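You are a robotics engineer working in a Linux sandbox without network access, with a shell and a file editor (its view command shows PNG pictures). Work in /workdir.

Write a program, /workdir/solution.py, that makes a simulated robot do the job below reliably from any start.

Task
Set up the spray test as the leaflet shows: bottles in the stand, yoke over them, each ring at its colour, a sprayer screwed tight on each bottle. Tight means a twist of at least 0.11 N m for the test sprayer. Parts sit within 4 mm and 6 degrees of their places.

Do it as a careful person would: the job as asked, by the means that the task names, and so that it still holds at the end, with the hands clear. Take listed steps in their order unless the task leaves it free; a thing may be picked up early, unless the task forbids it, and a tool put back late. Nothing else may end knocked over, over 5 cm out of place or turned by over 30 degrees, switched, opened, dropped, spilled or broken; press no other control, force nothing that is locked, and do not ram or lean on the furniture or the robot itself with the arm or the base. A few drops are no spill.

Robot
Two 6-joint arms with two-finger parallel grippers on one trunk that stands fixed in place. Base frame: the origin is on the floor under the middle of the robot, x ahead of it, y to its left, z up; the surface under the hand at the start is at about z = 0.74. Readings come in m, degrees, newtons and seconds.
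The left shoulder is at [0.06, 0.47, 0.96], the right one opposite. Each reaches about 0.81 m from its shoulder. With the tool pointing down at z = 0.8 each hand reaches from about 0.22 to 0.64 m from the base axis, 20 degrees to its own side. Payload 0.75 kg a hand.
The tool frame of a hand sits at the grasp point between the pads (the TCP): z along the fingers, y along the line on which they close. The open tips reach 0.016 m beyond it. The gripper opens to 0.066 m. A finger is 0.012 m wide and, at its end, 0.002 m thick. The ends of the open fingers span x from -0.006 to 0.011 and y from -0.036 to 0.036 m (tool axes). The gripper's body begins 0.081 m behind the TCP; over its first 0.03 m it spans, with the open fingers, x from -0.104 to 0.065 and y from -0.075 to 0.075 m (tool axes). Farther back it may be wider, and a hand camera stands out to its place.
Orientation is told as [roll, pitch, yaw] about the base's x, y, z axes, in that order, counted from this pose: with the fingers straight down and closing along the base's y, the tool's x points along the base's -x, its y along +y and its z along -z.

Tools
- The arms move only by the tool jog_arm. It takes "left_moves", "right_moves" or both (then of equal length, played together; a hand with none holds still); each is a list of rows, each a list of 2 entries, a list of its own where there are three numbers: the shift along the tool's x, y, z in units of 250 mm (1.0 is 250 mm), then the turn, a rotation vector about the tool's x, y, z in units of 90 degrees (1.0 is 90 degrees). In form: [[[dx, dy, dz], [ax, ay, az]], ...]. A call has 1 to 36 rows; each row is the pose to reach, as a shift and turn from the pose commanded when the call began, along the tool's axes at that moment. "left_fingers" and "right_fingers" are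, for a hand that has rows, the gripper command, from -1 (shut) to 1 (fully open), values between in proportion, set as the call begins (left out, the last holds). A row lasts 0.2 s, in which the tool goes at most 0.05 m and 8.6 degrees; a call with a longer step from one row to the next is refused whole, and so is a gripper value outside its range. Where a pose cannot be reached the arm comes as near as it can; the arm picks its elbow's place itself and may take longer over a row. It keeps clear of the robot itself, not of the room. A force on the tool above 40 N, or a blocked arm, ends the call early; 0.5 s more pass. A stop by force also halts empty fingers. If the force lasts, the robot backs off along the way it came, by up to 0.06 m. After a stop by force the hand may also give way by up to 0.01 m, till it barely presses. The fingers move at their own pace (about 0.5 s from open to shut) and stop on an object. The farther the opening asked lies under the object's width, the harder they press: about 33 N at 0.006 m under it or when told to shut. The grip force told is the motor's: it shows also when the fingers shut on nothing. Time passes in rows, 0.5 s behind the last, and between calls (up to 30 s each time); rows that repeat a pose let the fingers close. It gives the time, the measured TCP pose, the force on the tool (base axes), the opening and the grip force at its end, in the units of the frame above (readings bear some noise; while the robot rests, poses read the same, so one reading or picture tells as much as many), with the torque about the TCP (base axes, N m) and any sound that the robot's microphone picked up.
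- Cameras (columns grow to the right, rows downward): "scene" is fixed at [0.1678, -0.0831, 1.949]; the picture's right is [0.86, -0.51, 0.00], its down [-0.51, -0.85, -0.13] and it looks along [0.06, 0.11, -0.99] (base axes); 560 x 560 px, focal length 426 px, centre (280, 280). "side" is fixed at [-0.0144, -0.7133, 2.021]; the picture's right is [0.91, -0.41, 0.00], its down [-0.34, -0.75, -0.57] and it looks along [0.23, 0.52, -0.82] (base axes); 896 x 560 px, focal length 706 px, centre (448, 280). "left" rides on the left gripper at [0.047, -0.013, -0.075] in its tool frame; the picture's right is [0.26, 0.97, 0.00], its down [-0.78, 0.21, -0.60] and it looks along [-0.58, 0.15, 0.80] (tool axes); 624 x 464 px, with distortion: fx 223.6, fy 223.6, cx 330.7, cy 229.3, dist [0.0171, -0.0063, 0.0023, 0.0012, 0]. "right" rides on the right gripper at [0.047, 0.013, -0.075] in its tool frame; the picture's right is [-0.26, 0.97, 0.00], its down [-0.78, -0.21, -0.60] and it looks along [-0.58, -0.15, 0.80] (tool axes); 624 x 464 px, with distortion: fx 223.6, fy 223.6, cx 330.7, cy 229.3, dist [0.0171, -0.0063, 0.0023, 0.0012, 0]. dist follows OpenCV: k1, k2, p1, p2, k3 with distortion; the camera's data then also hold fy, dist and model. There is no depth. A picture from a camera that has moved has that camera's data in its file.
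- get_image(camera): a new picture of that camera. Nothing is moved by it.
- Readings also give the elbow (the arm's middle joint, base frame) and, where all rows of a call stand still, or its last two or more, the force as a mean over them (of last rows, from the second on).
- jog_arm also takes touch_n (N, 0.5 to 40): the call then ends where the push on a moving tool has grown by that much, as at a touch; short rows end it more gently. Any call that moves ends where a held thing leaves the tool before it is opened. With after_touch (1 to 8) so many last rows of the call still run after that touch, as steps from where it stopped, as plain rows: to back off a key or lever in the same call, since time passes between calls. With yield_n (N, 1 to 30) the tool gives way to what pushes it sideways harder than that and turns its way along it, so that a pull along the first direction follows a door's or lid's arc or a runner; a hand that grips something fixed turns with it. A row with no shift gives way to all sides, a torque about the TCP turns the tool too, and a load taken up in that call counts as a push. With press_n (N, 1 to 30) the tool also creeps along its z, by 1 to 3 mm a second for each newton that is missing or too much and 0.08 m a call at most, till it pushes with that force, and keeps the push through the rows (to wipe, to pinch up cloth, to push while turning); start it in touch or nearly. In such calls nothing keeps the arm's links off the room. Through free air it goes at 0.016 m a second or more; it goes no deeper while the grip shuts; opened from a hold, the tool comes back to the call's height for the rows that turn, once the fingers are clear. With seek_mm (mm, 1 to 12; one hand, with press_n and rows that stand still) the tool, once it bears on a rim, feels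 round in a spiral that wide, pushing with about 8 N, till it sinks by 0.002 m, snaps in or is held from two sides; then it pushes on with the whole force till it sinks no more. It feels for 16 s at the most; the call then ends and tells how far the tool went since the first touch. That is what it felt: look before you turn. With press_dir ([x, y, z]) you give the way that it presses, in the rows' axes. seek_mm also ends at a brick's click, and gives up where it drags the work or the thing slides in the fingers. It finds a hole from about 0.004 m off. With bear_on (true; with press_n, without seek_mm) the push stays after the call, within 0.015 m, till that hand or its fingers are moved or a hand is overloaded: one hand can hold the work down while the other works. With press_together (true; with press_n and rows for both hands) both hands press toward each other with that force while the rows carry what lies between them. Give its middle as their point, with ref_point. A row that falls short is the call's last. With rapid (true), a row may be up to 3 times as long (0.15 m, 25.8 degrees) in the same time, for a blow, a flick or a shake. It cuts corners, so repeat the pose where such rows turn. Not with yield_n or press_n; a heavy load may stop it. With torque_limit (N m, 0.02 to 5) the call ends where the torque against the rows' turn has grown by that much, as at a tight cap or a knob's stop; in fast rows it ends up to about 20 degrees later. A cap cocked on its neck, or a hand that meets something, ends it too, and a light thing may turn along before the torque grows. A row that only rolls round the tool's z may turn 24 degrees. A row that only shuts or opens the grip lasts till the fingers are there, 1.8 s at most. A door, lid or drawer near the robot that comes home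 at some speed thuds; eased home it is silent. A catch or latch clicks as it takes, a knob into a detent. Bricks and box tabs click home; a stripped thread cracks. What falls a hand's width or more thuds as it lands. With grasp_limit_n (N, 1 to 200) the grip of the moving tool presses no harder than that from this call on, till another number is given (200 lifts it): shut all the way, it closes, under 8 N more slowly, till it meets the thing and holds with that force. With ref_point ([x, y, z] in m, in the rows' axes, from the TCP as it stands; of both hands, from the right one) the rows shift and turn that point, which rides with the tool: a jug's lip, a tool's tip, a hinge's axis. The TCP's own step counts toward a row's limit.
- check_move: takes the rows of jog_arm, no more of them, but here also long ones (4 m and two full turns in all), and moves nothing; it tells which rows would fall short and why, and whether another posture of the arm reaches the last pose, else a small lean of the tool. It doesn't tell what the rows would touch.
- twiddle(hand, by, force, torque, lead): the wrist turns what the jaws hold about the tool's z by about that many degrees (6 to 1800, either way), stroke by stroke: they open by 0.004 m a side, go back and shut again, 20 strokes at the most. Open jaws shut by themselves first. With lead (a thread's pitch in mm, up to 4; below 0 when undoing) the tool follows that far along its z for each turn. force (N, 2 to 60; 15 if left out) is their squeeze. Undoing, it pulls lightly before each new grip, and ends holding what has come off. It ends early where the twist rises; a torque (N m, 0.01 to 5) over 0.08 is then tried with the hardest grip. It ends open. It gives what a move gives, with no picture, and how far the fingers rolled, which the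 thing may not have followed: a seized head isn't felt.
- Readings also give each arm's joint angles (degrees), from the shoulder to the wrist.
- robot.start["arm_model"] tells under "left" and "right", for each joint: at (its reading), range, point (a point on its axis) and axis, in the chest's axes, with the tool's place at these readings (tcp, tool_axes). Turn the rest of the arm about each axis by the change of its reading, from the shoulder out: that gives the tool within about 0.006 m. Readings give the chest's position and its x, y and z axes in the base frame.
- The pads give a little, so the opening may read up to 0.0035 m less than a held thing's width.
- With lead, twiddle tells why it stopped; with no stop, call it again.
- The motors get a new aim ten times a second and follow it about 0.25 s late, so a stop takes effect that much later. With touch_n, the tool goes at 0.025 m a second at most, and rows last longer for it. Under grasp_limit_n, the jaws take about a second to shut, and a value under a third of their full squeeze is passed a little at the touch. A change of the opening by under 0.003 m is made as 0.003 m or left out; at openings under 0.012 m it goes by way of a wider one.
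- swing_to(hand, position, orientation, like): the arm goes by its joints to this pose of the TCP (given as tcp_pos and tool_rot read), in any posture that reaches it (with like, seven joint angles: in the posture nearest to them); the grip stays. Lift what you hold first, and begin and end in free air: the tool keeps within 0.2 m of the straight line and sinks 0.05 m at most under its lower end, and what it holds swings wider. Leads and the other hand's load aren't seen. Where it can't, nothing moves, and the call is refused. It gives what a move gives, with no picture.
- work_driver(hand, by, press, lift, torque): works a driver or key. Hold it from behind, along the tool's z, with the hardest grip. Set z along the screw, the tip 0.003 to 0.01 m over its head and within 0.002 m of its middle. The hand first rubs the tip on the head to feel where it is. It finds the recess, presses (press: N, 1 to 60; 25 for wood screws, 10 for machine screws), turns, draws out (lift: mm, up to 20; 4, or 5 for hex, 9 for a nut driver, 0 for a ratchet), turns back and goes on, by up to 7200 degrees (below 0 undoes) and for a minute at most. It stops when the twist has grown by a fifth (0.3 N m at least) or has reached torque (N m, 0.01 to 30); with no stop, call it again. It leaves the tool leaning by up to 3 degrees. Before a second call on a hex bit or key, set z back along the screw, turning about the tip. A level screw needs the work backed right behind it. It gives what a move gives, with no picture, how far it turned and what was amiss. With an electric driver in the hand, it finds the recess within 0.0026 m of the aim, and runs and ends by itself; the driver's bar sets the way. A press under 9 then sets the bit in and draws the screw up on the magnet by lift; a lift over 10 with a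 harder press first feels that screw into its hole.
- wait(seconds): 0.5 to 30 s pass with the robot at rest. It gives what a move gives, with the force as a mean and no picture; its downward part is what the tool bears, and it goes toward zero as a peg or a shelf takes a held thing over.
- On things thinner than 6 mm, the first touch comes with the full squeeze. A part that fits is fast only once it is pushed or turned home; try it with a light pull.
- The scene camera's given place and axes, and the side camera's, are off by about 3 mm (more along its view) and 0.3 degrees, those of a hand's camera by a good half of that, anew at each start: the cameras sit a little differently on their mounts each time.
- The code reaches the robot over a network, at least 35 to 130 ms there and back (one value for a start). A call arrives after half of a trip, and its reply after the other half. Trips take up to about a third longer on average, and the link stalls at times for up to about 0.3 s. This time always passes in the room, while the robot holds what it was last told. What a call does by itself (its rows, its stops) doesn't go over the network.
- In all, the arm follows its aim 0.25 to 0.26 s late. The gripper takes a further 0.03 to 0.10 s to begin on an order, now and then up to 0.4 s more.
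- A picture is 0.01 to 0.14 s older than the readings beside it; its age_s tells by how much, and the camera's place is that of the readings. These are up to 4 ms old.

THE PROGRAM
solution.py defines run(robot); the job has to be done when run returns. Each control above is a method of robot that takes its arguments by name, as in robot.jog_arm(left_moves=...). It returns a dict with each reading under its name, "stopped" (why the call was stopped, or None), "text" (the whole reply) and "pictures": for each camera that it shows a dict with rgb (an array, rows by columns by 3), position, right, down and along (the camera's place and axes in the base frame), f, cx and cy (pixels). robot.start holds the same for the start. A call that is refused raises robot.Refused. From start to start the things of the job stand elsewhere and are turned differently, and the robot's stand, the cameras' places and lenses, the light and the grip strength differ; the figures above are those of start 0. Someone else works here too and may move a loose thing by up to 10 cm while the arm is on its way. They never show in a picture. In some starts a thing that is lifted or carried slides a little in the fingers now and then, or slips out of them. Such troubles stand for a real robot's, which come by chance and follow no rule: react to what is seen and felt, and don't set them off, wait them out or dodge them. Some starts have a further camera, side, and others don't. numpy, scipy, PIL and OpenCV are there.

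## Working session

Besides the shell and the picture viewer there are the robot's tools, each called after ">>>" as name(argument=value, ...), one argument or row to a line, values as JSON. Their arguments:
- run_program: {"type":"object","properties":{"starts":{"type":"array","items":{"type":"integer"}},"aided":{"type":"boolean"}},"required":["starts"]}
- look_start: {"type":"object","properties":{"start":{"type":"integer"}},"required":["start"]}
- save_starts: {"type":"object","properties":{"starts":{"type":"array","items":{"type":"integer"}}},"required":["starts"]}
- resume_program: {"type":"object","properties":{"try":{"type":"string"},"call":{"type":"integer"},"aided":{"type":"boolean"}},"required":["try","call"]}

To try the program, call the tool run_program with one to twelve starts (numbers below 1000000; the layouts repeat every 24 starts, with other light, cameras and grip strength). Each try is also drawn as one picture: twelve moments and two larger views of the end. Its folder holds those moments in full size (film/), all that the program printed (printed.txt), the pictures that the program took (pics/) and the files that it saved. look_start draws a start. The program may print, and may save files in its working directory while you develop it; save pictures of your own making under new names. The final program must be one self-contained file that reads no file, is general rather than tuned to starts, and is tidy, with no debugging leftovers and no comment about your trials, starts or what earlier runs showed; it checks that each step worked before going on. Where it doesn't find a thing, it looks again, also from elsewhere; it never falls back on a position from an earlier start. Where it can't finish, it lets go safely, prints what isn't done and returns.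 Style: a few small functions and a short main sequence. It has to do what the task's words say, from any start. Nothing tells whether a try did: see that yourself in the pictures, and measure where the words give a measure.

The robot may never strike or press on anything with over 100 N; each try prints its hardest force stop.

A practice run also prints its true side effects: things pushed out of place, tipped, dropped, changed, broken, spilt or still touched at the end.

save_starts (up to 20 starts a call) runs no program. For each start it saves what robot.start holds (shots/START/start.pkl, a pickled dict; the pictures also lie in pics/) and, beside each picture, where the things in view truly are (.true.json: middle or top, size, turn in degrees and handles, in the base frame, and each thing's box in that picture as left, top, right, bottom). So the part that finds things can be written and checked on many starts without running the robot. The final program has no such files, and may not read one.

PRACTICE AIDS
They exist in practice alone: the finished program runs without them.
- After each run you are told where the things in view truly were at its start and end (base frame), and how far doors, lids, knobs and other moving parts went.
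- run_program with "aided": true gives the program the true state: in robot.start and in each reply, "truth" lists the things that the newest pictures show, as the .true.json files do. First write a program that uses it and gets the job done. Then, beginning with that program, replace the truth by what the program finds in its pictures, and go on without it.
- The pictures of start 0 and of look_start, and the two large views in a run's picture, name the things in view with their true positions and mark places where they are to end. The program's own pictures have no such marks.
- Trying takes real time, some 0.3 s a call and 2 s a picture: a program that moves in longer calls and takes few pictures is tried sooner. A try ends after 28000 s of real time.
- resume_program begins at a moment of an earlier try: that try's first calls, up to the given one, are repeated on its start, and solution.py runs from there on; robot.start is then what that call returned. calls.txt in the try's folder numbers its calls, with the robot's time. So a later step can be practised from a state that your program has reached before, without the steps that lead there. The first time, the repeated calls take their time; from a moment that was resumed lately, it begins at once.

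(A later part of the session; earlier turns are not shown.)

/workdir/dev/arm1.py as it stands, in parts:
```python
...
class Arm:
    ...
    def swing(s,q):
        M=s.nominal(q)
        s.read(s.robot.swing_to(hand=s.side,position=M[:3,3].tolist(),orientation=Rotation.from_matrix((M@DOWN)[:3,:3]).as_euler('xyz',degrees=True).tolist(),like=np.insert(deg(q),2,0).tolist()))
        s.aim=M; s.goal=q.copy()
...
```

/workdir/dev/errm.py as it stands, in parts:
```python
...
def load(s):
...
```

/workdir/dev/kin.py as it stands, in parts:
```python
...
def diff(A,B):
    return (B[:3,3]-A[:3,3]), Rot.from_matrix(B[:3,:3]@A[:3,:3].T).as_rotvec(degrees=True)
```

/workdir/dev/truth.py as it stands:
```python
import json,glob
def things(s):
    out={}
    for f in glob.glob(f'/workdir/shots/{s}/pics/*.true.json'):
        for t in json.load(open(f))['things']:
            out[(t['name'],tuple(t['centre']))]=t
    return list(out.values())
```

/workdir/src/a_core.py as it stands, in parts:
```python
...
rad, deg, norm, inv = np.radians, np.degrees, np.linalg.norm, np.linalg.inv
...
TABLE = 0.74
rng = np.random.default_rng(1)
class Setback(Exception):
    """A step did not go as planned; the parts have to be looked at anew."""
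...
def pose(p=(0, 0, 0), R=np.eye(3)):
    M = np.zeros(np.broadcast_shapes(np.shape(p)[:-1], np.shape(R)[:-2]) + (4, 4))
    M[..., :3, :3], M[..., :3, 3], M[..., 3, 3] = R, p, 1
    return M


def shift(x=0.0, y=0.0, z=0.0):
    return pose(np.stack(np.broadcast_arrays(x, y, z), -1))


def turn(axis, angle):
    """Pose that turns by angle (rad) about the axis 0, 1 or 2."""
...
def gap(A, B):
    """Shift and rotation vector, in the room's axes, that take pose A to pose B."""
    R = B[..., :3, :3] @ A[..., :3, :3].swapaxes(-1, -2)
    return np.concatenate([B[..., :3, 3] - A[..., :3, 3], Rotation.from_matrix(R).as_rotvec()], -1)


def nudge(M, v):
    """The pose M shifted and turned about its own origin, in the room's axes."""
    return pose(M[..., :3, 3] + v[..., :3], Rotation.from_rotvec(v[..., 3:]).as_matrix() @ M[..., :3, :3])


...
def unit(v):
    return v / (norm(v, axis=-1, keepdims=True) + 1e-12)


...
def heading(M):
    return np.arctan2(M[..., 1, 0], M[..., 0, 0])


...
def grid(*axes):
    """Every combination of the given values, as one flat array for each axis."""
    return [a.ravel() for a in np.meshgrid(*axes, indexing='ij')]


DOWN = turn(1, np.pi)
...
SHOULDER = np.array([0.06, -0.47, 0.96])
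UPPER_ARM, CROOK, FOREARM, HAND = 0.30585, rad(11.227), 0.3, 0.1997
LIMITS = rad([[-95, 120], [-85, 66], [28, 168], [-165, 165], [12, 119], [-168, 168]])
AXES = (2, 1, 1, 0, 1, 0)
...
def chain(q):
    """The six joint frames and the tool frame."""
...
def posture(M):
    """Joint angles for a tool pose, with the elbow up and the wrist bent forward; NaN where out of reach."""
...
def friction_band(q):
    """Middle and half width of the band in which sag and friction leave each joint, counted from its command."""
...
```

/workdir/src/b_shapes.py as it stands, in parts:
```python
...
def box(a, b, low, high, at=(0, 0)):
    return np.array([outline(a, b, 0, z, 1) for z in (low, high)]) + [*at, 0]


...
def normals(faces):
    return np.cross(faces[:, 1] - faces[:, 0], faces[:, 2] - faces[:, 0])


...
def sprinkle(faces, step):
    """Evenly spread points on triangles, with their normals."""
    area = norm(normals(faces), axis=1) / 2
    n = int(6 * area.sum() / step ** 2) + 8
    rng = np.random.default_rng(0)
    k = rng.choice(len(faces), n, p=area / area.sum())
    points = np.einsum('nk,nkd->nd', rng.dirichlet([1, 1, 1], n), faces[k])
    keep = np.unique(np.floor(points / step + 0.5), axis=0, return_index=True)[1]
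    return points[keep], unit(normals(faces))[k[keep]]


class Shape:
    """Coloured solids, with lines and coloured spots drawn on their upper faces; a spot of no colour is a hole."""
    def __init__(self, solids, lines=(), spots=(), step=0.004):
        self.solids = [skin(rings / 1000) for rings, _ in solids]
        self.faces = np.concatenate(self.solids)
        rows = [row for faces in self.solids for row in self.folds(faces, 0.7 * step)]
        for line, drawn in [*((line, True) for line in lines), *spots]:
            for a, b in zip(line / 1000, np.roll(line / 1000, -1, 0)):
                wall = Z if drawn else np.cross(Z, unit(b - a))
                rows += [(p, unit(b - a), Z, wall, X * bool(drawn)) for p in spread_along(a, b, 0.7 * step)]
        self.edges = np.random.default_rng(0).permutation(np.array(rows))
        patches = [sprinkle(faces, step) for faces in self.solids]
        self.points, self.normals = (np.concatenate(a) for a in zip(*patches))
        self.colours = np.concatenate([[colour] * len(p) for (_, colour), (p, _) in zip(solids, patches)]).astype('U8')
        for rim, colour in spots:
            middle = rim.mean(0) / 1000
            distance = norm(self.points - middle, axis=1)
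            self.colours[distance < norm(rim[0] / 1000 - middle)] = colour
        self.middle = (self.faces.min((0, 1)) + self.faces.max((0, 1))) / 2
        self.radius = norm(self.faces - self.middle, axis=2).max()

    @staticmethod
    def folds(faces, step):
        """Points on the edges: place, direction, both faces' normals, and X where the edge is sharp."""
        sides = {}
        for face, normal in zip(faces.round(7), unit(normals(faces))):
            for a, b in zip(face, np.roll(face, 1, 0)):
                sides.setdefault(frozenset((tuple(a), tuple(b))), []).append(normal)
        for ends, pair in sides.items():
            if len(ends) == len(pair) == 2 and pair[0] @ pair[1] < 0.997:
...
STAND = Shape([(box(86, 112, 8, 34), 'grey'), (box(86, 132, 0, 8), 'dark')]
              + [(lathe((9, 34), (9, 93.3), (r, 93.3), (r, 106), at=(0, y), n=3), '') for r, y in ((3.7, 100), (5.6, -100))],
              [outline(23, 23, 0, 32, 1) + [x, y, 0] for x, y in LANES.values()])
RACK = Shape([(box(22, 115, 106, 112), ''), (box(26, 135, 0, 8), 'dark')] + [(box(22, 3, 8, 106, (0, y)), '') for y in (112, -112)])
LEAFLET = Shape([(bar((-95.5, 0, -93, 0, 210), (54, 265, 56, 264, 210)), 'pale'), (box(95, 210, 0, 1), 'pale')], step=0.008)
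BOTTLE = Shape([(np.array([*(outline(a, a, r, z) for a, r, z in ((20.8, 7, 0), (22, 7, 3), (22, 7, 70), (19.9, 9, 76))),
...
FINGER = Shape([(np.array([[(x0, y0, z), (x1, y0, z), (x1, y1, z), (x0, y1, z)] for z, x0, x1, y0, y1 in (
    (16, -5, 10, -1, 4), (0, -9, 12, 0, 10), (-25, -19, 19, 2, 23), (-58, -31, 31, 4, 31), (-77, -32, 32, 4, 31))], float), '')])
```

View /workdir/tmp/a.png

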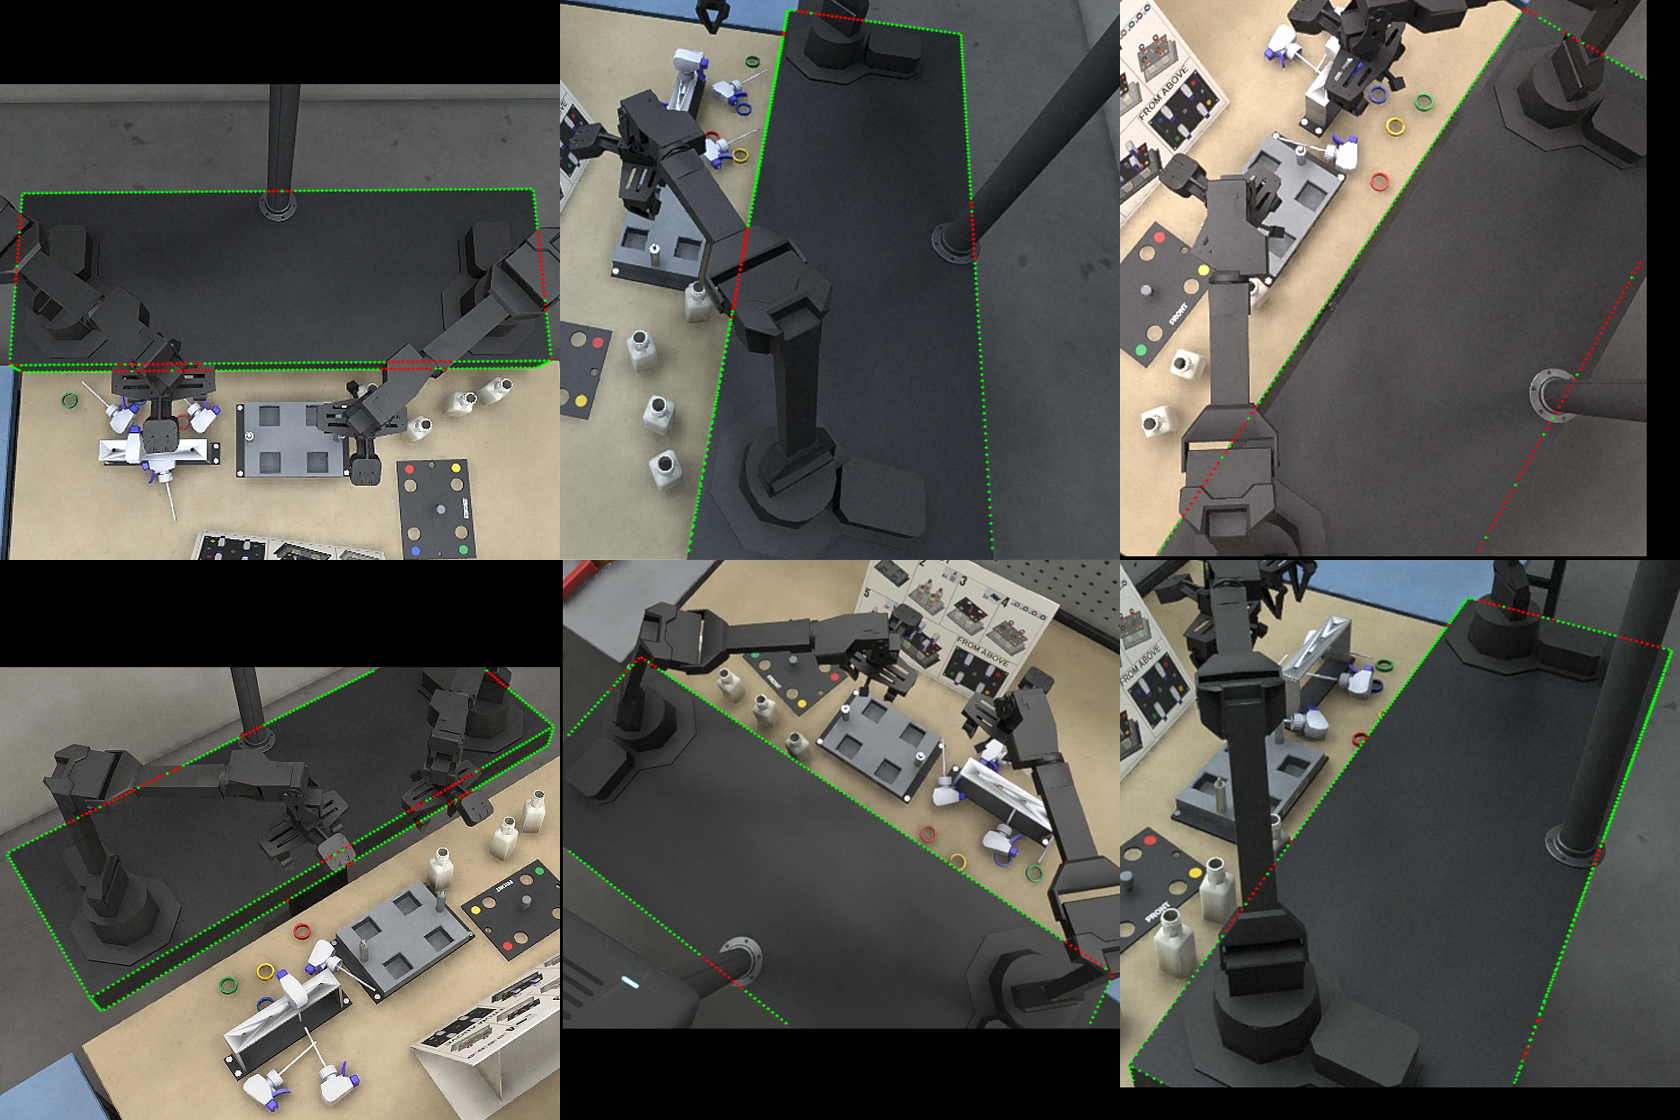

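```bash
cd /workdir; cat > src/c_vision.py <<'EOF'
from b_shapes import *


# ---------------------------------------------------------------- pictures

# Bounds on log(red / green), log(green / blue) and log brightness, each counted from the table top's.
COLOURS = {'purple': ((-0.12, -3, -3), (0.12, -0.42, 1)), 'blue': ((-2, -3, -3), (-0.13, -0.36, 1)),
           'green': ((-3, -0.05, -3), (-0.22, 2, 1)), 'red': ((0.18, -0.4, -3), (3, 0.2, 1)),
           'yellow': ((-0.15, 0.2, -3), (0.22, 3, 1)), 'pale': ((-0.11, -0.18, -0.7), (-0.015, -0.05, 1)),
           'white': ((-0.13, -0.36, -0.7), (-0.03, -0.14, 1)), 'grey': ((-0.17, -0.32, -0.5), (-0.06, -0.15, 0.15)),
           'dark': ((-0.17, -0.32, -3), (-0.03, -0.1, -0.42))}
DULL = ('pale', 'white', 'grey', 'dark')


class Thing:
    def __init__(self, name, shape, place=None):
        self.name, self.shape, self.pose = name, shape, place

    def points(self):
        return carry(self.pose, self.shape.points)

    def middle(self):
        return carry(self.pose, self.shape.middle)


def cast(faces, points):
    """For points in a camera's frame, the share of the way to each at which the first face is met."""
    faces = faces[np.linalg.det(faces) < -1e-16]
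    if not len(faces):
        return np.full(len(points), np.inf)
    a, b, c = (points.astype(np.float32) @ rows.T for rows in inv(faces).transpose(2, 0, 1).astype(np.float32))
    return 1 / np.where(np.minimum(np.minimum(a, b), c) >= 0, a + b + c, 0).max(1).clip(1e-9)


def camera_pose(picture):
    axes = np.transpose([picture[k] for k in ('right', 'down', 'along')])
    return pose(picture['position'], Rotation.from_matrix(axes).as_matrix())


class View:
    """A picture, the place it was taken from, and the parts of the robot that stand in it."""

    def __init__(self, picture, place, screens, table=None):
        self.pose, self.screens = place, screens
        self.f, self.centre = picture['f'], np.array([picture['cx'], picture['cy']]) - 0.5
        self.rgb = picture['rgb']
        self.size = np.array(self.rgb.shape[1::-1])
        if picture.get('dist') is not None:
            K = np.array([[self.f, 0, self.centre[0]], [0, self.f, self.centre[1]], [0, 0, 1]])
            maps = cv2.initUndistortRectifyMap(K, np.array(picture['dist']), None, K, self.size, cv2.CV_32FC2)
            self.rgb = cv2.remap(self.rgb, *maps, cv2.INTER_CUBIC, borderMode=cv2.BORDER_REPLICATE)
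        soft = cv2.GaussianBlur(self.rgb.astype(np.float32), (0, 0), 0.65)
        lab = cv2.cvtColor(soft / 255, cv2.COLOR_RGB2Lab) * np.float32([1, 1.5, 1.5])
        gx, gy = (cv2.Scharr(lab, -1, *d, scale=1 / 32) for d in ((1, 0), (0, 1)))
        self.tensor = np.dstack([(gx * gx).sum(2), (gx * gy).sum(2), (gy * gy).sum(2)])
        r, g, b = np.log(soft[::2, ::2] + 6).transpose(2, 0, 1)
        self.tint = np.dstack([r - g, g - b, (r + g + b) / 3])
        self.table = self.table_tint() if table is None else table
        self.depths = {}

    def table_tint(self):
        x, y = grid(np.arange(0.25, 0.7, 0.01), np.arange(-0.5, 0.5, 0.01))
        pixels = self.pixels(self.local(np.c_[x, y, TABLE + 0 * x]))
        tint = self.tint[tuple((pixels[self.inside(pixels)] / 2).astype(int).T[::-1])]
        warm = (tint[:, 1] > np.percentile(tint[:, 1], 90) - 0.06) & (tint[:, 2] > np.percentile(tint[:, 2], 90) - 0.5)
        return np.median(tint[warm], 0)

    def local(self, points):
        return carry(inv(self.pose), points)

    def pixels(self, local):
        return local[..., :2] * (self.f / np.maximum(local[..., 2:], 1e-4)) + self.centre

    def rays(self, pixels):
        return np.c_[(pixels - self.centre) / self.f, np.ones(len(pixels))]

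    def inside(self, pixels, border=5):
        return np.all((pixels > border) & (pixels < self.size - 1 - border), -1)

    def hidden(self, points, things, slack=0.003):
        """Which points lie behind one of these things or a part of the robot."""
        local = self.local(points)
        distance = norm(local, axis=1)
        hidden = np.zeros(len(points), bool)
        for thing in [*self.screens, *things]:
            M = inv(self.pose) @ thing.pose
            middle, radius = carry(M, thing.shape.middle), thing.shape.radius
            near = ~hidden & (norm(np.cross(local, middle), axis=1) < radius * distance) & (norm(middle) - radius < distance)
            if near.any():
                hidden[near] = cast(carry(M, thing.shape.faces), local[near]) < 1 - slack / distance[near]
        return hidden

    def depth(self, thing):
        """Window of the half-size picture that a thing takes up, and its depth there."""
        M = inv(self.pose) @ thing.pose
        if id(thing) not in self.depths or np.abs(self.depths[id(thing)][0] - M).max() > 1e-3:
            depth = np.full(self.tint.shape[:2], np.inf, np.float32)
            for faces in (carry(M, faces) for faces in thing.shape.solids):
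                pixels = self.pixels(faces.reshape(-1, 3)) / 2
                (u0, v0), (u1, v1) = np.clip([pixels.min(0), pixels.max(0) + 2], 0, depth.shape[::-1]).astype(int)
                if faces[..., 2].max() > 0 and u1 > u0 and v1 > v0:
                    v, u = grid(np.arange(v0, v1), np.arange(u0, u1))
                    depth[v, u] = np.minimum(depth[v, u], cast(faces, self.rays(np.c_[u, v] * 2.0)))
            u, v, w, h = cv2.boundingRect((depth < 10).astype(np.uint8))
            self.depths[id(thing)] = M, np.s_[v:v + h, u:u + w], depth[v:v + h, u:u + w].copy()
        return self.depths[id(thing)][1:]

    def evidence(self, colours, known):
        """Maps of how far each pixel speaks for each colour, leaving aside what the known things explain, and of their depth."""
        maps = []
        for colour in colours:
            low, high = np.array(COLOURS[colour]) + self.table
            margin = np.minimum(self.tint - low, high - self.tint) / ([0.02, 0.03, 0.15] if colour in DULL else [0.05, 0.1, 0.2])
            maps.append(margin.min(2).clip(-0.6, 1).astype(np.float32))
        nearest = np.full(self.tint.shape[:2], np.inf, np.float32)
        for thing in [*self.screens, *known]:
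            window, depth = self.depth(thing)
            nearest[window] = np.minimum(nearest[window], depth)
            for colour, values in zip(colours, maps):
                if colour in DULL or colour in thing.shape.palette or thing.shape is LEAFLET:
                    values[window][depth < 10] = values[window][depth < 10].clip(None, 0.2)
        return np.array(maps), nearest

    def edges(self, thing, others, most=350):
        """Points and directions of the thing's edges that can be seen from here, in its own frame."""
        p, along, first, second, sharp = thing.shape.edges.transpose(1, 0, 2)
        sight = carry(inv(thing.pose), self.pose[:3, 3]) - p
        first, second = (first * sight).sum(1) > 0, (second * sight).sum(1) > 0
        k = np.flatnonzero((first != second) | (first & (sharp[:, 0] > 0)))[:3 * most]
        k = k[self.inside(self.pixels(self.local(carry(thing.pose, p[k])))) & (np.abs((unit(sight[k]) * along[k]).sum(1)) < 0.97)]
        k = k[~self.hidden(carry(thing.pose, p[k]), [thing, *others])][:most]
        return p[k], along[k]

    def across(self, place, points, along):
        """Pixels of edge points, the direction across each edge, and how a shift in the room moves it that way."""
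        local = self.local(carry(place, points))
        pixels = self.pixels(local)
        d = unit(self.pixels(self.local(carry(place, points + 1e-4 * along))) - pixels)
        n = np.c_[-d[:, 1], d[:, 0]]
        z = local[:, 2:].clip(1e-3)
        return pixels, n, (np.c_[n, -(n * local[:, :2] / z).sum(1)] * self.f / z) @ self.pose[:3, :3].T

    def match(self, pixels, n, reach):
        """How far along n the likeliest edge of the picture lies from each pixel, and how clear it is (0 to 1)."""
        s = np.arange(-np.ceil(2.5 * reach + 1), np.ceil(2.5 * reach + 1) + 0.1, 0.5)
        samples = (pixels[:, None] + s[:, None] * n[:, None]).astype(np.float32)
        xx, xy, yy = cv2.remap(self.tensor, samples, None, cv2.INTER_CUBIC).transpose(2, 0, 1)
        square = (xx * n[:, :1] ** 2 + 2 * xy * n[:, :1] * n[:, 1:] + yy * n[:, 1:] ** 2).clip(0)
        g = np.sqrt(square)
        clear = (g - np.sqrt((xx + yy - square).clip(0)) - 0.3).clip(0)
        clear = (clear / (clear + 1.5))[:, 1:-1] * (g[:, 1:-1] >= np.maximum(g[:, :-2], g[:, 2:]))
        i, k = np.arange(len(n)), (clear * np.exp(-0.5 * (s[1:-1] / reach) ** 2)).argmax(1)
        a, b, c = g[i, k], g[i, k + 1], g[i, k + 2]
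        return s[k + 1] + 0.25 * (a - c) / np.minimum(a - 2 * b + c, -1e-6) * (clear[i, k] > 0), clear[i, k]

    def pull(self, place, edges, reach):
        """How a thing's pose would have to change to fit the picture: Jacobian, misses and weights."""
        pixels, n, lever = self.across(place, *edges)
        return np.c_[lever, np.cross(edges[0] @ place[:3, :3].T, lever)], *self.match(pixels, n, reach)


# ---------------------------------------------------------------- fitting shapes to pictures

def spread(mm, degrees):
    """Uncertainty of a pose: mm along and degrees about three axes, each one number or three."""
    return np.r_[np.broadcast_to(mm, 3) / 1000, rad(np.broadcast_to(degrees, 3))]


FREE = spread(30, 30)
STANDING = spread((30, 30, 0.3), (0.2, 0.2, 30))


class Fit:
    """Moves a thing till its edges lie on those in the views, keeping within doubt of where it was."""

    def __init__(self, thing, views, others, doubt=FREE, axes=np.eye(3), reaches=(4, 3, 2, 1.5, 1, 1)):
        start, root = thing.pose, np.kron(np.eye(2), axes) / doubt
        prior = root @ root.T
        self.share, self.count, self.information = 0.0, 0, np.zeros((6, 6))
        for k, reach in enumerate(reaches):
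            if k % 2 == 0:
                seen = [(view, edges) for view in views for edges in [view.edges(thing, others)] if len(edges[0]) > 8]
            if not seen:
                return
            J, miss, clear = (np.concatenate(a) for a in zip(*(view.pull(thing.pose, edges, reach) for view, edges in seen)))
            step, offset = np.zeros(6), gap(start, thing.pose)
            for _ in range(4):
                weighted = J.T * clear / 4 / (1 + ((miss - J @ step) / reach) ** 2) ** 2
                step = np.linalg.solve(weighted @ J + prior, weighted @ miss - prior @ offset)
            thing.pose = nudge(thing.pose, step)
        self.share, self.count = np.mean((clear > 0.2) & (np.abs(miss - J @ step) < 0.9)), len(miss)
        self.information = weighted @ J


class Search:
    """Finds a shape in several views by its colours."""

    def __init__(self, shape, views, known):
        self.shape, self.views, self.known = shape, views, known
        self.maps = [view.evidence(shape.palette, known) for view in views]

    def votes(self, points, colours):
        """Sum over the views of what speaks for these colours at these points, and the number of views that see each."""
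        total, count = np.zeros((2, *points.shape[:-1]), np.float32)
        for view, (maps, nearest) in zip(self.views, self.maps):
            M = np.float32(np.array([[view.f / 2, 0, view.centre[0] / 2 + 0.5], [0, view.f / 2, view.centre[1] / 2 + 0.5], [0, 0, 1]])
                           @ inv(view.pose)[:3])
            u, v, z = (M[:, :3] @ np.float32(points).reshape(-1, 3).T + M[:, 3:]).reshape(3, *total.shape)
            z = np.maximum(z, 1e-3)
            u, v, (h, w) = u / z, v / z, nearest.shape
            seen = (u > 0) & (u < w) & (v > 0) & (v < h)
            index = (v.astype(np.int32) * w + u.astype(np.int32)) * seen
            seen &= z < nearest.take(index) + 0.004
            total += maps.take(index + colours * (h * w)) * seen
            count += seen
        return total, count

    def score(self, poses):
        points, colours = self.shape.probes
        batches = np.array_split(poses, len(poses) // 2000 + 1)
        return np.concatenate([self.votes(carry(M, points), colours)[0].mean(1) for M in batches])

    def agreement(self, place):
        """Mean evidence for the shape at this place (-0.6 to 1), and from how many views it is seen on average."""
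        total, count = self.votes(carry(place, self.shape.probes[0]), self.shape.probes[1])
        return total.sum() / max(count.sum(), 1), count.mean()

    def climb(self, poses, doubt, keep=5):
        """The best few of these poses, each improved by ever smaller random steps."""
        points, best = self.shape.probes[0], []
        ranked = poses[np.argsort(-self.score(poses))[:300]]
        while len(ranked) and len(best) < keep:
            best.append(ranked[0] @ pose(self.shape.middle))
            ranked = ranked[norm(carry(ranked, points) - carry(ranked[0], points), axis=2).mean(1) > 0.4 * self.shape.radius]
        best = np.array(best)
        for size in np.geomspace(1, 0.12, 9):
            steps = rng.normal(0, size, (len(best), 70, 6)) * doubt
            steps[:, 0] = 0
            tries = nudge(np.repeat(best, 70, 0), steps.reshape(-1, 6))
            scores = self.score(tries @ pose(-self.shape.middle)).reshape(-1, 70)
            best = tries[scores.argmax(1) + 70 * np.arange(len(best))]
        return best @ pose(-self.shape.middle)

    def best(self, poses, steps, doubt, keep=5):
        """The pose that fits best by colours and edges, as a thing, with the share of its edges that are found."""
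        found = []
        for place in self.climb(poses, steps, keep):
            thing = Thing('', self.shape, place)
            share = Fit(thing, self.views, self.known, doubt, reaches=(5, 4, 3, 2, 1.5, 1)).share
            found.append((share + 0.5 * self.agreement(thing.pose)[0], thing, share))
        return max(found, key=lambda row: row[0])[1:]
EOF
python - <<'EOF'
s=open('/workdir/src/b_shapes.py').read()
i=s.index("        for rim, colour in spots:\n            middle"); j=s.index("    @staticmethod")
s=s[:i]+'''        for rim, colour in spots:
            inside = np.all(np.cross(np.roll(rim, -1, 0) - rim, self.points[:, None] * 1000 - rim)[..., 2] > 0, 1)
            self.colours[inside] = colour or 'hole'
        self.points, self.colours = (a[self.colours != 'hole'] for a in (self.points, self.colours))
        self.middle = (self.faces.min((0, 1)) + self.faces.max((0, 1))) / 2
        self.radius = norm(self.faces - self.middle, axis=2).max()
        self.palette = sorted(set(self.colours) - {''})
        groups = [rng.permutation(self.points[self.colours == colour]) for colour in self.palette]
        sizes = np.sqrt([len(group) for group in groups])
        groups = [group[:int(130 * size / sizes.sum())] for group, size in zip(groups, sizes)] or [np.zeros((0, 3))]
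        self.probes = np.concatenate(groups), np.repeat(np.arange(len(groups)), [len(group) for group in groups])

'''+s[j:]
s=s.replace('''        patches = [sprinkle(faces, step) for faces in self.solids]
        self.points, self.normals = (np.concatenate(a) for a in zip(*patches))
        self.colours = np.concatenate([[colour] * len(p) for (_, colour), (p, _) in zip(solids, patches)]).astype('U8')
''','''        patches = [sprinkle(faces, step) for faces in self.solids]
        self.points = np.concatenate(patches)
        self.colours = np.repeat([colour for _, colour in solids], [len(patch) for patch in patches]).astype('U8')
''')
s=s.replace('''    """Evenly spread points on triangles, with their normals."""''','''    """Evenly spread points on triangles."""''').replace("    rng = np.random.default_rng(0)\n    k = rng","    k = rng").replace("np.random.default_rng(0).permutation","rng.permutation")
s=s.replace('''    keep = np.unique(np.floor(points / step + 0.5), axis=0, return_index=True)[1]
    return points[keep], unit(normals(faces))[k[keep]]
''','''    return points[np.unique(np.floor(points / step + 0.5) @ [1, 1e3, 1e6], return_index=True)[1]]
''')
s=s.replace("(box(95, 210, 0, 1), 'pale')","(box(95, 210, 0, 1), '')")
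s=s.replace("RACK = Shape([(box(22, 115, 106, 112), ''), (box(26, 135, 0, 8), 'dark')] + [(box(22, 3, 8, 106, (0, y)), '') for y in (112, -112)])",
"RACK = Shape([(box(22, 115, 106, 112), ''), (box(26, 135, 0, 8), 'dark')] + [(box(22, 3, 8, 106, (0, y)), '') for y in (112, -112)])")
s=s.replace("(-58, -31, 31, 4, 31), (-77, -32, 32, 4, 31))], float), '')])","(-58, -31, 31, 4, 31), (-77, -32, 32, 4, 31))], float), '')], step=0.03)")
s+='''PALM = Shape([(box(33, 78, -112, -79, (-2, 0)), ''), (box(34, 32, -215, -112), ''), (box(44, 24, -145, -98, (-75, 0)), ''),
              (box(22, 28, -135, -92, (52, 0)), '')], step=0.03)
LIMB = Shape([(box(45, 55, -30, 330), '')], step=0.05)
PLATFORM = Shape([(box(210, 606, 767, 830, (-33, 0)), '')], step=0.1)
'''
open('/workdir/src/b_shapes.py','w').write(s)
EOF
cat > src/d_arm.py <<'EOF'
from c_vision import *


# ---------------------------------------------------------------- arms

OPEN = 0.066
ARM_DOUBT = np.r_[rad([0.8, 0.8, 0.8, 2, 2, 2]), spread(8, 0.5), spread(1.8, 0.2)]


def hand_balls():
    """Balls (x, y, z, radius) that cover one finger, counted from its inner face, and those that cover the rest of the hand."""
    layers = ((14, -4, 9, 0, 3), (10, -5, 9, 0.3, 4.5), (5, -7, 10, 0.8, 7), (-2, -9, 11, 1.5, 10), (-12, -13, 14, 2.3, 15),
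              (-25, -18, 18, 3.4, 22), (-42, -25, 24, 5, 28), (-62, -32, 32, 6, 29))
    finger = [(x, y0 + r, z, r) for z, x0, x1, y0, y1 in layers for r in [(y1 - y0) / 2]
              for x in np.linspace(x0 + r, x1 - r, max(2, int((x1 - x0) / (1.6 * r))))]
    body = [(x, y, -93, 19) for y in np.linspace(-60, 60, 7) for x in (-14, 12)]
    body += [(x, side * y, z, r) for x, y, z, r in ((50, 13, -83, 15), (48, 8, -105, 20), (-80, 12, -118, 22), (-97, 12, -120, 22))
             for side in (1, -1)]
    body += [(-22, 0, -112, 24), (5, 0, -118, 26), (0, 0, -145, 28), (-55, 0, -122, 20)]
    return np.array(finger) / 1000, np.array(body) / 1000


FINGER_BALLS, BODY_BALLS = hand_balls()


def gripper_balls(width):
    finger = FINGER_BALLS + [0, width / 2, 0, 0]
    return np.concatenate([BODY_BALLS, finger, finger * [1, -1, 1, 1]])


class Arm:
    """One arm. Poses are true ones: errors holds what its joints, its base and its camera are off by."""

    def __init__(self, robot, side):
        self.robot, self.side = robot, side
        self.flip = np.diag([1.0, -1 if side == 'left' else 1, 1, 1])
        self.errors, self.bias = np.zeros(18), np.zeros((2, 6))
        self.read(robot.start)
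        self.mount = inv(self.nominal(self.q)) @ camera_pose(robot.start['pictures'][side])
        self.goal, self.aim, self.sure = self.q, self.nominal(self.q), False
        self.load = self.grasp = None

    def nominal(self, q):
        return self.flip @ chain(q)[6] @ self.flip

    def base(self, errors=None):
        return nudge(pose(), (self.errors if errors is None else errors)[6:12])

    def frames(self, q, errors=None):
        errors = self.errors if errors is None else errors
        return self.base(errors) @ self.flip @ chain(q + errors[:6]) @ self.flip

    def tool(self, q=None):
        return self.frames(self.q if q is None else q)[6]

    def camera(self, q, errors=None):
        return self.frames(q, errors)[6] @ nudge(self.mount, (self.errors if errors is None else errors)[12:])

    def solve(self, M):
        """Joint readings at which the tool has this pose; NaN where there are none."""
        q = posture(self.flip @ inv(self.base()) @ M @ self.flip) - self.errors[:6]
        return np.where(np.all((q > LIMITS[:, 0]) & (q < LIMITS[:, 1]), -1, keepdims=True), q, np.nan)

    def body(self):
        """The arm as things that hide others in a picture."""
        F = self.frames(self.q)
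        fingers = [Thing('finger', FINGER, F[6] @ np.diag([1.0, s, 1, 1]) @ shift(y=self.width / 2)) for s in (1, -1)]
        return fingers + [Thing('palm', PALM, F[6]), Thing('upper arm', LIMB, F[1] @ turn(1, CROOK)),
                          Thing('forearm', LIMB, F[2] @ turn(1, np.pi / 2))]

    def track(self, M):
        """Refines the joint readings, which are told coarsely, with the tool pose as read."""
        F, weights = chain(self.q), np.array([10, 10, 10, 1, 1, 1])
        axes = F[np.arange(6), :3, AXES]
        J = np.c_[np.cross(axes, F[6, :3, 3] - F[:6, :3, 3]), axes] * weights
        self.q = self.q + np.linalg.solve(J @ J.T + 0.5 * np.eye(6), J @ (gap(F[6], self.flip @ M @ self.flip) * weights))

    def read(self, reply):
        value = {key[len(self.side) + 1:]: v for key, v in reply.items() if key.startswith(self.side + '_')}
        self.q, self.width, self.force = rad(np.delete(value['joint angles'], 2)), value['gripper_width'], np.array(value['ft_force'])
        self.track(pose(value['tcp_pos'], Rotation.from_euler('xyz', value['tool_rot'], degrees=True).as_matrix()) @ DOWN)
        if getattr(self, 'load', None):
            self.load.pose = self.tool() @ inv(self.grasp)

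    def command(self, q, way=0.0):
        """What to ask of the joints so that they come to q while turning the given ways (-1 to 1)."""
        middle, half = friction_band(q)
        return q - middle + way * half - (self.bias[0] * (1 + way) + self.bias[1] * (1 - way)) / 2

    def anchor(self):
        """Commands the present pose outright, so that the shifts of later calls count from a known one."""
        q = self.command(np.clip(self.q, *LIMITS.T))
        M = self.nominal(q)
        try:
            self.read(self.robot.swing_to(hand=self.side, position=M[:3, 3].tolist(), like=np.insert(deg(q), 2, 0).tolist(),
                                          orientation=Rotation.from_matrix((M @ DOWN)[:3, :3]).as_euler('xyz', degrees=True).tolist()))
            self.aim, self.sure, self.goal = M, True, self.q
        except self.robot.Refused:
            pass

    def send(self, commands, **options):
        poses, last = [], self.aim
        for M in self.nominal(np.array(commands)):
            step = gap(last, M)
            n = int(max(norm(step[:3]) / 0.048, norm(step[3:]) / rad(8.4))) + 1
            poses, last = poses + [nudge(last, step * k / n) for k in range(1, n + 1)], M
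        for i in range(0, len(poses), 36):
            rows = gap(pose(), inv(self.aim) @ poses[i:i + 36]).reshape(-1, 2, 3) / [[0.25], [np.pi / 2]]
            reply = self.robot.jog_arm(**{self.side + '_moves': rows.tolist()}, **options)
            self.read(reply)
            self.aim = poses[i:i + 36][-1]
            if reply['stopped'] or 'out of reach' in reply['text']:
                self.aim, self.goal, self.sure = self.nominal(self.command(self.q)), self.q, False
                raise Setback(f'the {self.side} arm was stopped: {reply["stopped"] or "out of reach"}')

    def pace(self, path, speed):
        """Joint angles along a path, one set for each row, slowing down toward its end."""
        path = np.array([self.goal, *path])
        q = np.concatenate([np.linspace(a, b, 12, endpoint=False) for a, b in zip(path, path[1:])] + [path[-1:]])
        M = self.nominal(q)
        steps = gap(M[:-1], M[1:])
        s = np.r_[0, np.cumsum(np.maximum(norm(steps[:, :3], axis=1), norm(steps[:, 3:], axis=1) * 0.3) + 1e-9)]
        ways = unit(np.diff(path, axis=0))
        marks, step = [s[-1]], 0.0012
        while marks[-1] > step:
            marks.append(marks[-1] - step)
            step = min(step * 1.7, speed)
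        corners = s[12:-1:12][(ways[1:] * ways[:-1]).sum(1) < 0.9]
        return np.transpose([np.interp(np.union1d(marks, corners), s, column) for column in q.T])

    def follow(self, path, speed=0.04, learn=0.6):
        """Goes along a path of joint angles, making up for sag and friction."""
        commands, last, way = [], self.q, np.zeros(6)
        for q in self.pace(path, speed):
            way, last = np.clip(way + (q - last) / rad(0.08), -1, 1), q
            commands.append(self.command(q, way))
        self.goal = last
        self.send(commands + [commands[-1], self.command(last)])
        miss = np.clip(self.q - last, -rad(0.5), rad(0.5))
        self.bias += learn * miss * np.maximum([way, -way], 0)

    def line(self, target, speed=0.015, learn=0.6):
        """Moves the tool straight to a pose."""
        start = self.tool(self.goal)
        step = gap(start, target)
        n = int(max(norm(step[:3]) / 0.012, norm(step[3:]) / 0.08)) + 1
        path = self.solve(nudge(start, step * np.linspace(0, 1, n + 1)[1:, None]))
        if np.isnan(path).any():
            raise Setback(f'the {self.side} arm cannot go straight there')
        self.follow(path, speed, learn)

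    def miss(self):
        """Shift and turn that the tool is off its goal."""
        return gap(self.tool(self.goal), self.tool())

    def grip(self, width):
        self.send([self.command(self.goal)] * 3, **{self.side + '_fingers': float(np.clip(2 * width / OPEN - 1, -1, 1))})


# ---------------------------------------------------------------- keeping clear

class Room:
    """Distances from an arm to the things on the table, the table itself, the robot and its other arm."""

    def __init__(self, arm, clouds, other):
        self.arm, self.cloud = arm, np.concatenate(clouds)
        self.tree = cKDTree(self.cloud, balanced_tree=False, compact_nodes=False)
        self.top = self.cloud[:, 2].max()
        self.other = cKDTree(np.concatenate([thing.points() for thing in other.body()]))

    def distance(self, points):
        """From points to the things and the table; all that is beyond 0.08 m counts as that."""
        distance = np.minimum(points[..., 2] - TABLE, 0.08)
        low = (points[..., 2] < self.top + 0.08) & (distance > 0)
        distance[low] = np.minimum(distance[low], self.tree.query(points[low], distance_upper_bound=0.08)[0])
        return distance

    def clearance(self, q, balls):
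        """For each set of joint angles, the least room around the forearm and the balls that ride with the tool."""
        F = self.arm.frames(q)
        elbow, wrist = F[2, :, None, :3, 3], F[4, :, None, :3, 3]
        hand = carry(F[6], balls[:, :3])
        centres = np.concatenate([hand, elbow + (wrist - elbow) * np.linspace(0.2, 1.06, 7)[:, None]], 1)
        radii = np.r_[balls[:, 3], [0.047] * 7]
        x, y, z = np.moveaxis(carry(self.arm.flip @ inv(self.arm.base()), centres), -1, 0)
        platform = np.hypot((x - 0.177).clip(0), (z - 0.83).clip(0)) - 0.006
        trunk = np.hypot((np.hypot(x - SHOULDER[0], y - SHOULDER[1]) - 0.09).clip(0), (z - 1.02).clip(0))
        room = (np.minimum(np.minimum(platform, trunk), self.distance(centres)) - radii).min(1)
        for a, b, radius in ((elbow, wrist, 0.03), (F[1, :, None, :3, 3], elbow, 0.05)):
            t = (((hand - a) * (b - a)).sum(2, keepdims=True) / 0.09).clip(0, 1)
            room = np.minimum(room, (norm(hand - a - t * (b - a), axis=2) - balls[:, 3] - radius).min(1) + 0.012)
        return np.minimum(room, self.other.query(centres[:, ::4], distance_upper_bound=0.2)[0].min(1) - 0.09)

    def route(self, target, balls, margin=0.018):
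        """Joint angles to pass through on a short, clear way to the target; None where there is none."""
        arm, ends = self.arm, np.array([self.arm.goal, target])
        weights = np.array([0.5, 0.5, 0.4, 0.2, 0.2, 0.12])
        near = self.clearance(ends, balls) - 0.002

        def free(a, b):
            q = np.linspace(a, b, int(np.abs((b - a) * weights).sum() / 0.012) + 2)
            allowed = (near + 0.15 * norm((q[:, None] - ends) * weights, axis=2)).min(1).clip(None, margin)
            return np.all(self.clearance(q, balls) > allowed)

        if free(*ends):
            return [target]
        up, back = grid([0, 0.03, 0.07, 0.12, 0.2], [0, 0.04, 0.1])
        raised = np.concatenate([arm.solve(shift(z=up) @ M @ shift(z=-back))[1:] for M in arm.tool(ends)])
        between = ends[0] + (ends[1] - ends[0]) * rng.random((90, 1))
        between += rng.normal(0, 1, (90, 6)) * np.linspace(0.05, 0.6, 90)[:, None] - np.outer(rng.random(90), [0, 0.6, 0, 0, 0, 0])
        nodes = np.concatenate([raised[~np.isnan(raised[:, 0])], np.clip(between, *LIMITS.T)])
        nodes = np.concatenate([ends, nodes[self.clearance(nodes, balls) > min(margin, near.min() + 0.004)]])
        costs, checked = norm((nodes[:, None] - nodes) * weights, axis=2) + 0.02, set()
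        for _ in range(400):
            path, before = [1], dijkstra(costs, indices=0, return_predecessors=True)[1]
            if before[1] < 0:
                return None
            while path[0]:
                path.insert(0, before[path[0]])
            for edge in zip(path, path[1:]):
                if edge not in checked and not free(*nodes[list(edge)]):
                    costs[edge] = costs[edge[::-1]] = np.inf
                    break
                checked.add(edge)
            else:
                return nodes[path[1:]]
EOF
cat > src/e_cell.py <<'EOF'
from d_arm import *


# ---------------------------------------------------------------- what is known of the table

PARKED = rad([-65, -20, 105, 0, 92, 0])
SIGHT = turn(0, rad(-25))  # brings the middle of a hand camera's free field onto its axis


class Cell:
    """The robot, the things as last seen, and the pictures taken since anything was moved."""

    def __init__(self, robot):
        self.robot = robot
        self.arms = [Arm(robot, 'left'), Arm(robot, 'right')]
        self.fixed = {name: camera_pose(p) for name, p in robot.start['pictures'].items() if name not in ('left', 'right')}
        self.tints, self.views, self.fixtures, self.parts = {}, [], [], []
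        self.stand = self.leaflet = None
        x, y = grid(np.arange(0.18, 0.9, 0.015), np.arange(-0.7, 0.7, 0.015))
        self.unseen = [np.c_[x, y, np.where(x < 0.56, 0.925, 1.01)]]

    def things(self, but=()):
        return [thing for thing in self.fixtures + self.parts if thing not in but and thing.pose is not None]

    def room(self, arm, but=()):
        clouds = [thing.points() for thing in self.things([arm.load, *but])]
        return Room(arm, clouds + self.unseen, self.arms[arm is self.arms[0]])

    def picture(self, camera):
        """A new view from a fixed camera, given by its name, or from an arm's."""
        name = getattr(camera, 'side', camera)
        picture = self.robot.get_image(camera=name)['pictures'][name]
        if name != camera:
            camera.track(camera_pose(picture) @ inv(camera.mount))
        screens = [Thing('platform', PLATFORM, pose())] + [thing for arm in self.arms for thing in arm.body()]
        view = View(picture, self.fixed[name] if name == camera else camera.camera(camera.q), screens, self.tints.get(name))
        view.camera, view.q = camera, getattr(camera, 'q', None)
        self.views = self.views[-27:] + [view]
        return view

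    def go(self, arm, q):
        """Takes an arm to these joint angles by a clear way; the other one makes room first."""
        other = self.arms[arm is self.arms[0]]
        if np.abs(other.goal - PARKED).max() > 0.1 and np.abs(q - PARKED).max() > 0.1:
            self.go(other, PARKED)
        if not arm.sure:
            arm.anchor()
        path = self.room(arm).route(q, carried_balls(arm))
        if path is None:
            raise Setback(f'no clear way for the {arm.side} arm')
        arm.follow(path, 0.028 if arm.load else 0.042)

    def overview(self):
        """Parks both arms and takes a picture with each fixed camera."""
        for arm in self.arms:
            if np.abs(arm.goal - PARKED).max() > 0.1:
                self.go(arm, PARKED)
        return [self.picture(name) for name in self.fixed]


def carried_balls(arm):
    balls = gripper_balls(arm.width)
    if arm.load is None:
        return balls
    points = arm.load.shape.points
    points = points[np.unique(np.floor(points / 0.012) @ [1, 1e3, 1e6], return_index=True)[1]]
    return np.r_[balls, np.c_[carry(inv(arm.grasp), points), np.full(len(points), 0.004)]]


def viewpoints(cell, arm, target, near, far, steep=(35, 88), n=1500):
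    """Joint angles at which the arm's camera sees the target from between near and far, and the camera's places."""
    azimuth, roll = rng.uniform(-np.pi, np.pi, (2, n))
    cameras = (pose(target) @ turn(2, azimuth) @ turn(1, np.pi / 2 + rad(rng.uniform(*steep, n)))
               @ shift(z=-rng.uniform(near, far, n)) @ turn(2, roll) @ SIGHT)
    q = arm.solve(cameras @ inv(arm.mount))
    keep = np.flatnonzero(~np.isnan(q[:, 0]) & (np.abs(q[:, 3]) < 2) & (q[:, 4] < 1.9) & (q[:, 2] > 0.6))[:250]
    keep = keep[cell.room(arm).clearance(q[keep], gripper_balls(OPEN)) > 0.025] if len(keep) else keep
    return q[keep], cameras[keep, :3, 3]


def travel(a, b):
    return norm((a - b) * [1, 1, 0.8, 0.5, 0.5, 0.4], axis=-1)


def tour(cell, arm, stops):
    """Takes a picture at each of these joint angles, the nearest first."""
    views, stops = [], list(stops)
    while stops:
        try:
            cell.go(arm, stops.pop(np.argmin(travel(np.array(stops), arm.goal))))
            views.append(cell.picture(arm))
        except Setback:
            pass
    return views


def find_fixtures(cell):
    """Finds the stand, the rack beside it and the leaflet with the fixed cameras. The stand then counts as exactly known."""
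    views = cell.overview()
    x, y, yaw = grid(np.arange(0.25, 0.7, 0.02), np.arange(-0.35, 0.35, 0.02), rad([-15, 0, 15]))
    cell.stand, share = Search(STAND, views, []).best(shift(x, y, TABLE) @ turn(2, yaw), spread((10, 10, 0), (0, 0, 6)), STANDING)
    if share < 0.35:
        raise Setback('the stand is not to be seen')
    rack = Thing('rack', RACK, cell.stand.pose @ shift(0.03, -0.305))
    for name, view in zip(cell.fixed, views):
        seen = Thing('stand', STAND, cell.stand.pose)
        Fit(seen, [view], [rack], spread((8, 8, 2), (0.1, 0.1, 0.3)))
        view.pose = cell.fixed[name] = cell.stand.pose @ inv(seen.pose) @ view.pose
        cell.tints[name] = view.table
    cell.fixtures = [cell.stand, rack]
    x, y, yaw = grid(np.arange(0.15, 0.45, 0.03), np.arange(-0.3, 0.3, 0.03), rad([-20, -10, 0, 10, 20]))
    cell.leaflet, share = Search(LEAFLET, views, cell.fixtures).best(
        cell.stand.pose @ shift(x, y) @ turn(2, yaw), spread((15, 15, 0), (0, 0, 5)), STANDING)
    if share > 0.35:
        cell.fixtures.append(cell.leaflet)
        cell.unseen[0][:, 2] = 0.925


def stand_sighting(cell, view, rough):
    """The stand's pose in the camera's frame and a square root of what that view tells of it."""
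    seen, others = Thing('stand', STAND, cell.stand.pose), cell.things([cell.stand])
    if rough:
        turns = np.c_[np.zeros((600, 3)), rng.normal(0, rad(3), (600, 3))]
        poses = nudge(view.pose, turns) @ inv(view.pose) @ seen.pose
        seen = Search(STAND, [view], []).best(poses, spread(3, 1), spread(12, 3), 1)[0]
    fit = Fit(seen, [view], others, spread(8, 2), reaches=(4, 3, 2, 1.5, 1, 1) if rough else (2, 1.5, 1, 1))
    values, vectors = np.linalg.eigh(fit.information)
    return inv(view.pose) @ seen.pose, (vectors * np.sqrt(values.clip(0))).T * (fit.share > 0.45), fit.share


def adjust(cell, arm, views, rough):
    """Sets the arm's errors so that all its views show the stand in one place. Gives the number of views that agree."""
    sightings, roots, shares = (np.array(a) for a in zip(*(stand_sighting(cell, view, rough) for view in views)))
    q = np.array([view.q for view in views])

    def misses(errors):
        return np.einsum('kij,kj->ki', roots, gap(cell.stand.pose, arm.camera(q, errors) @ sightings))

    for scale in (300, 30, 10, 4, 3, 3):
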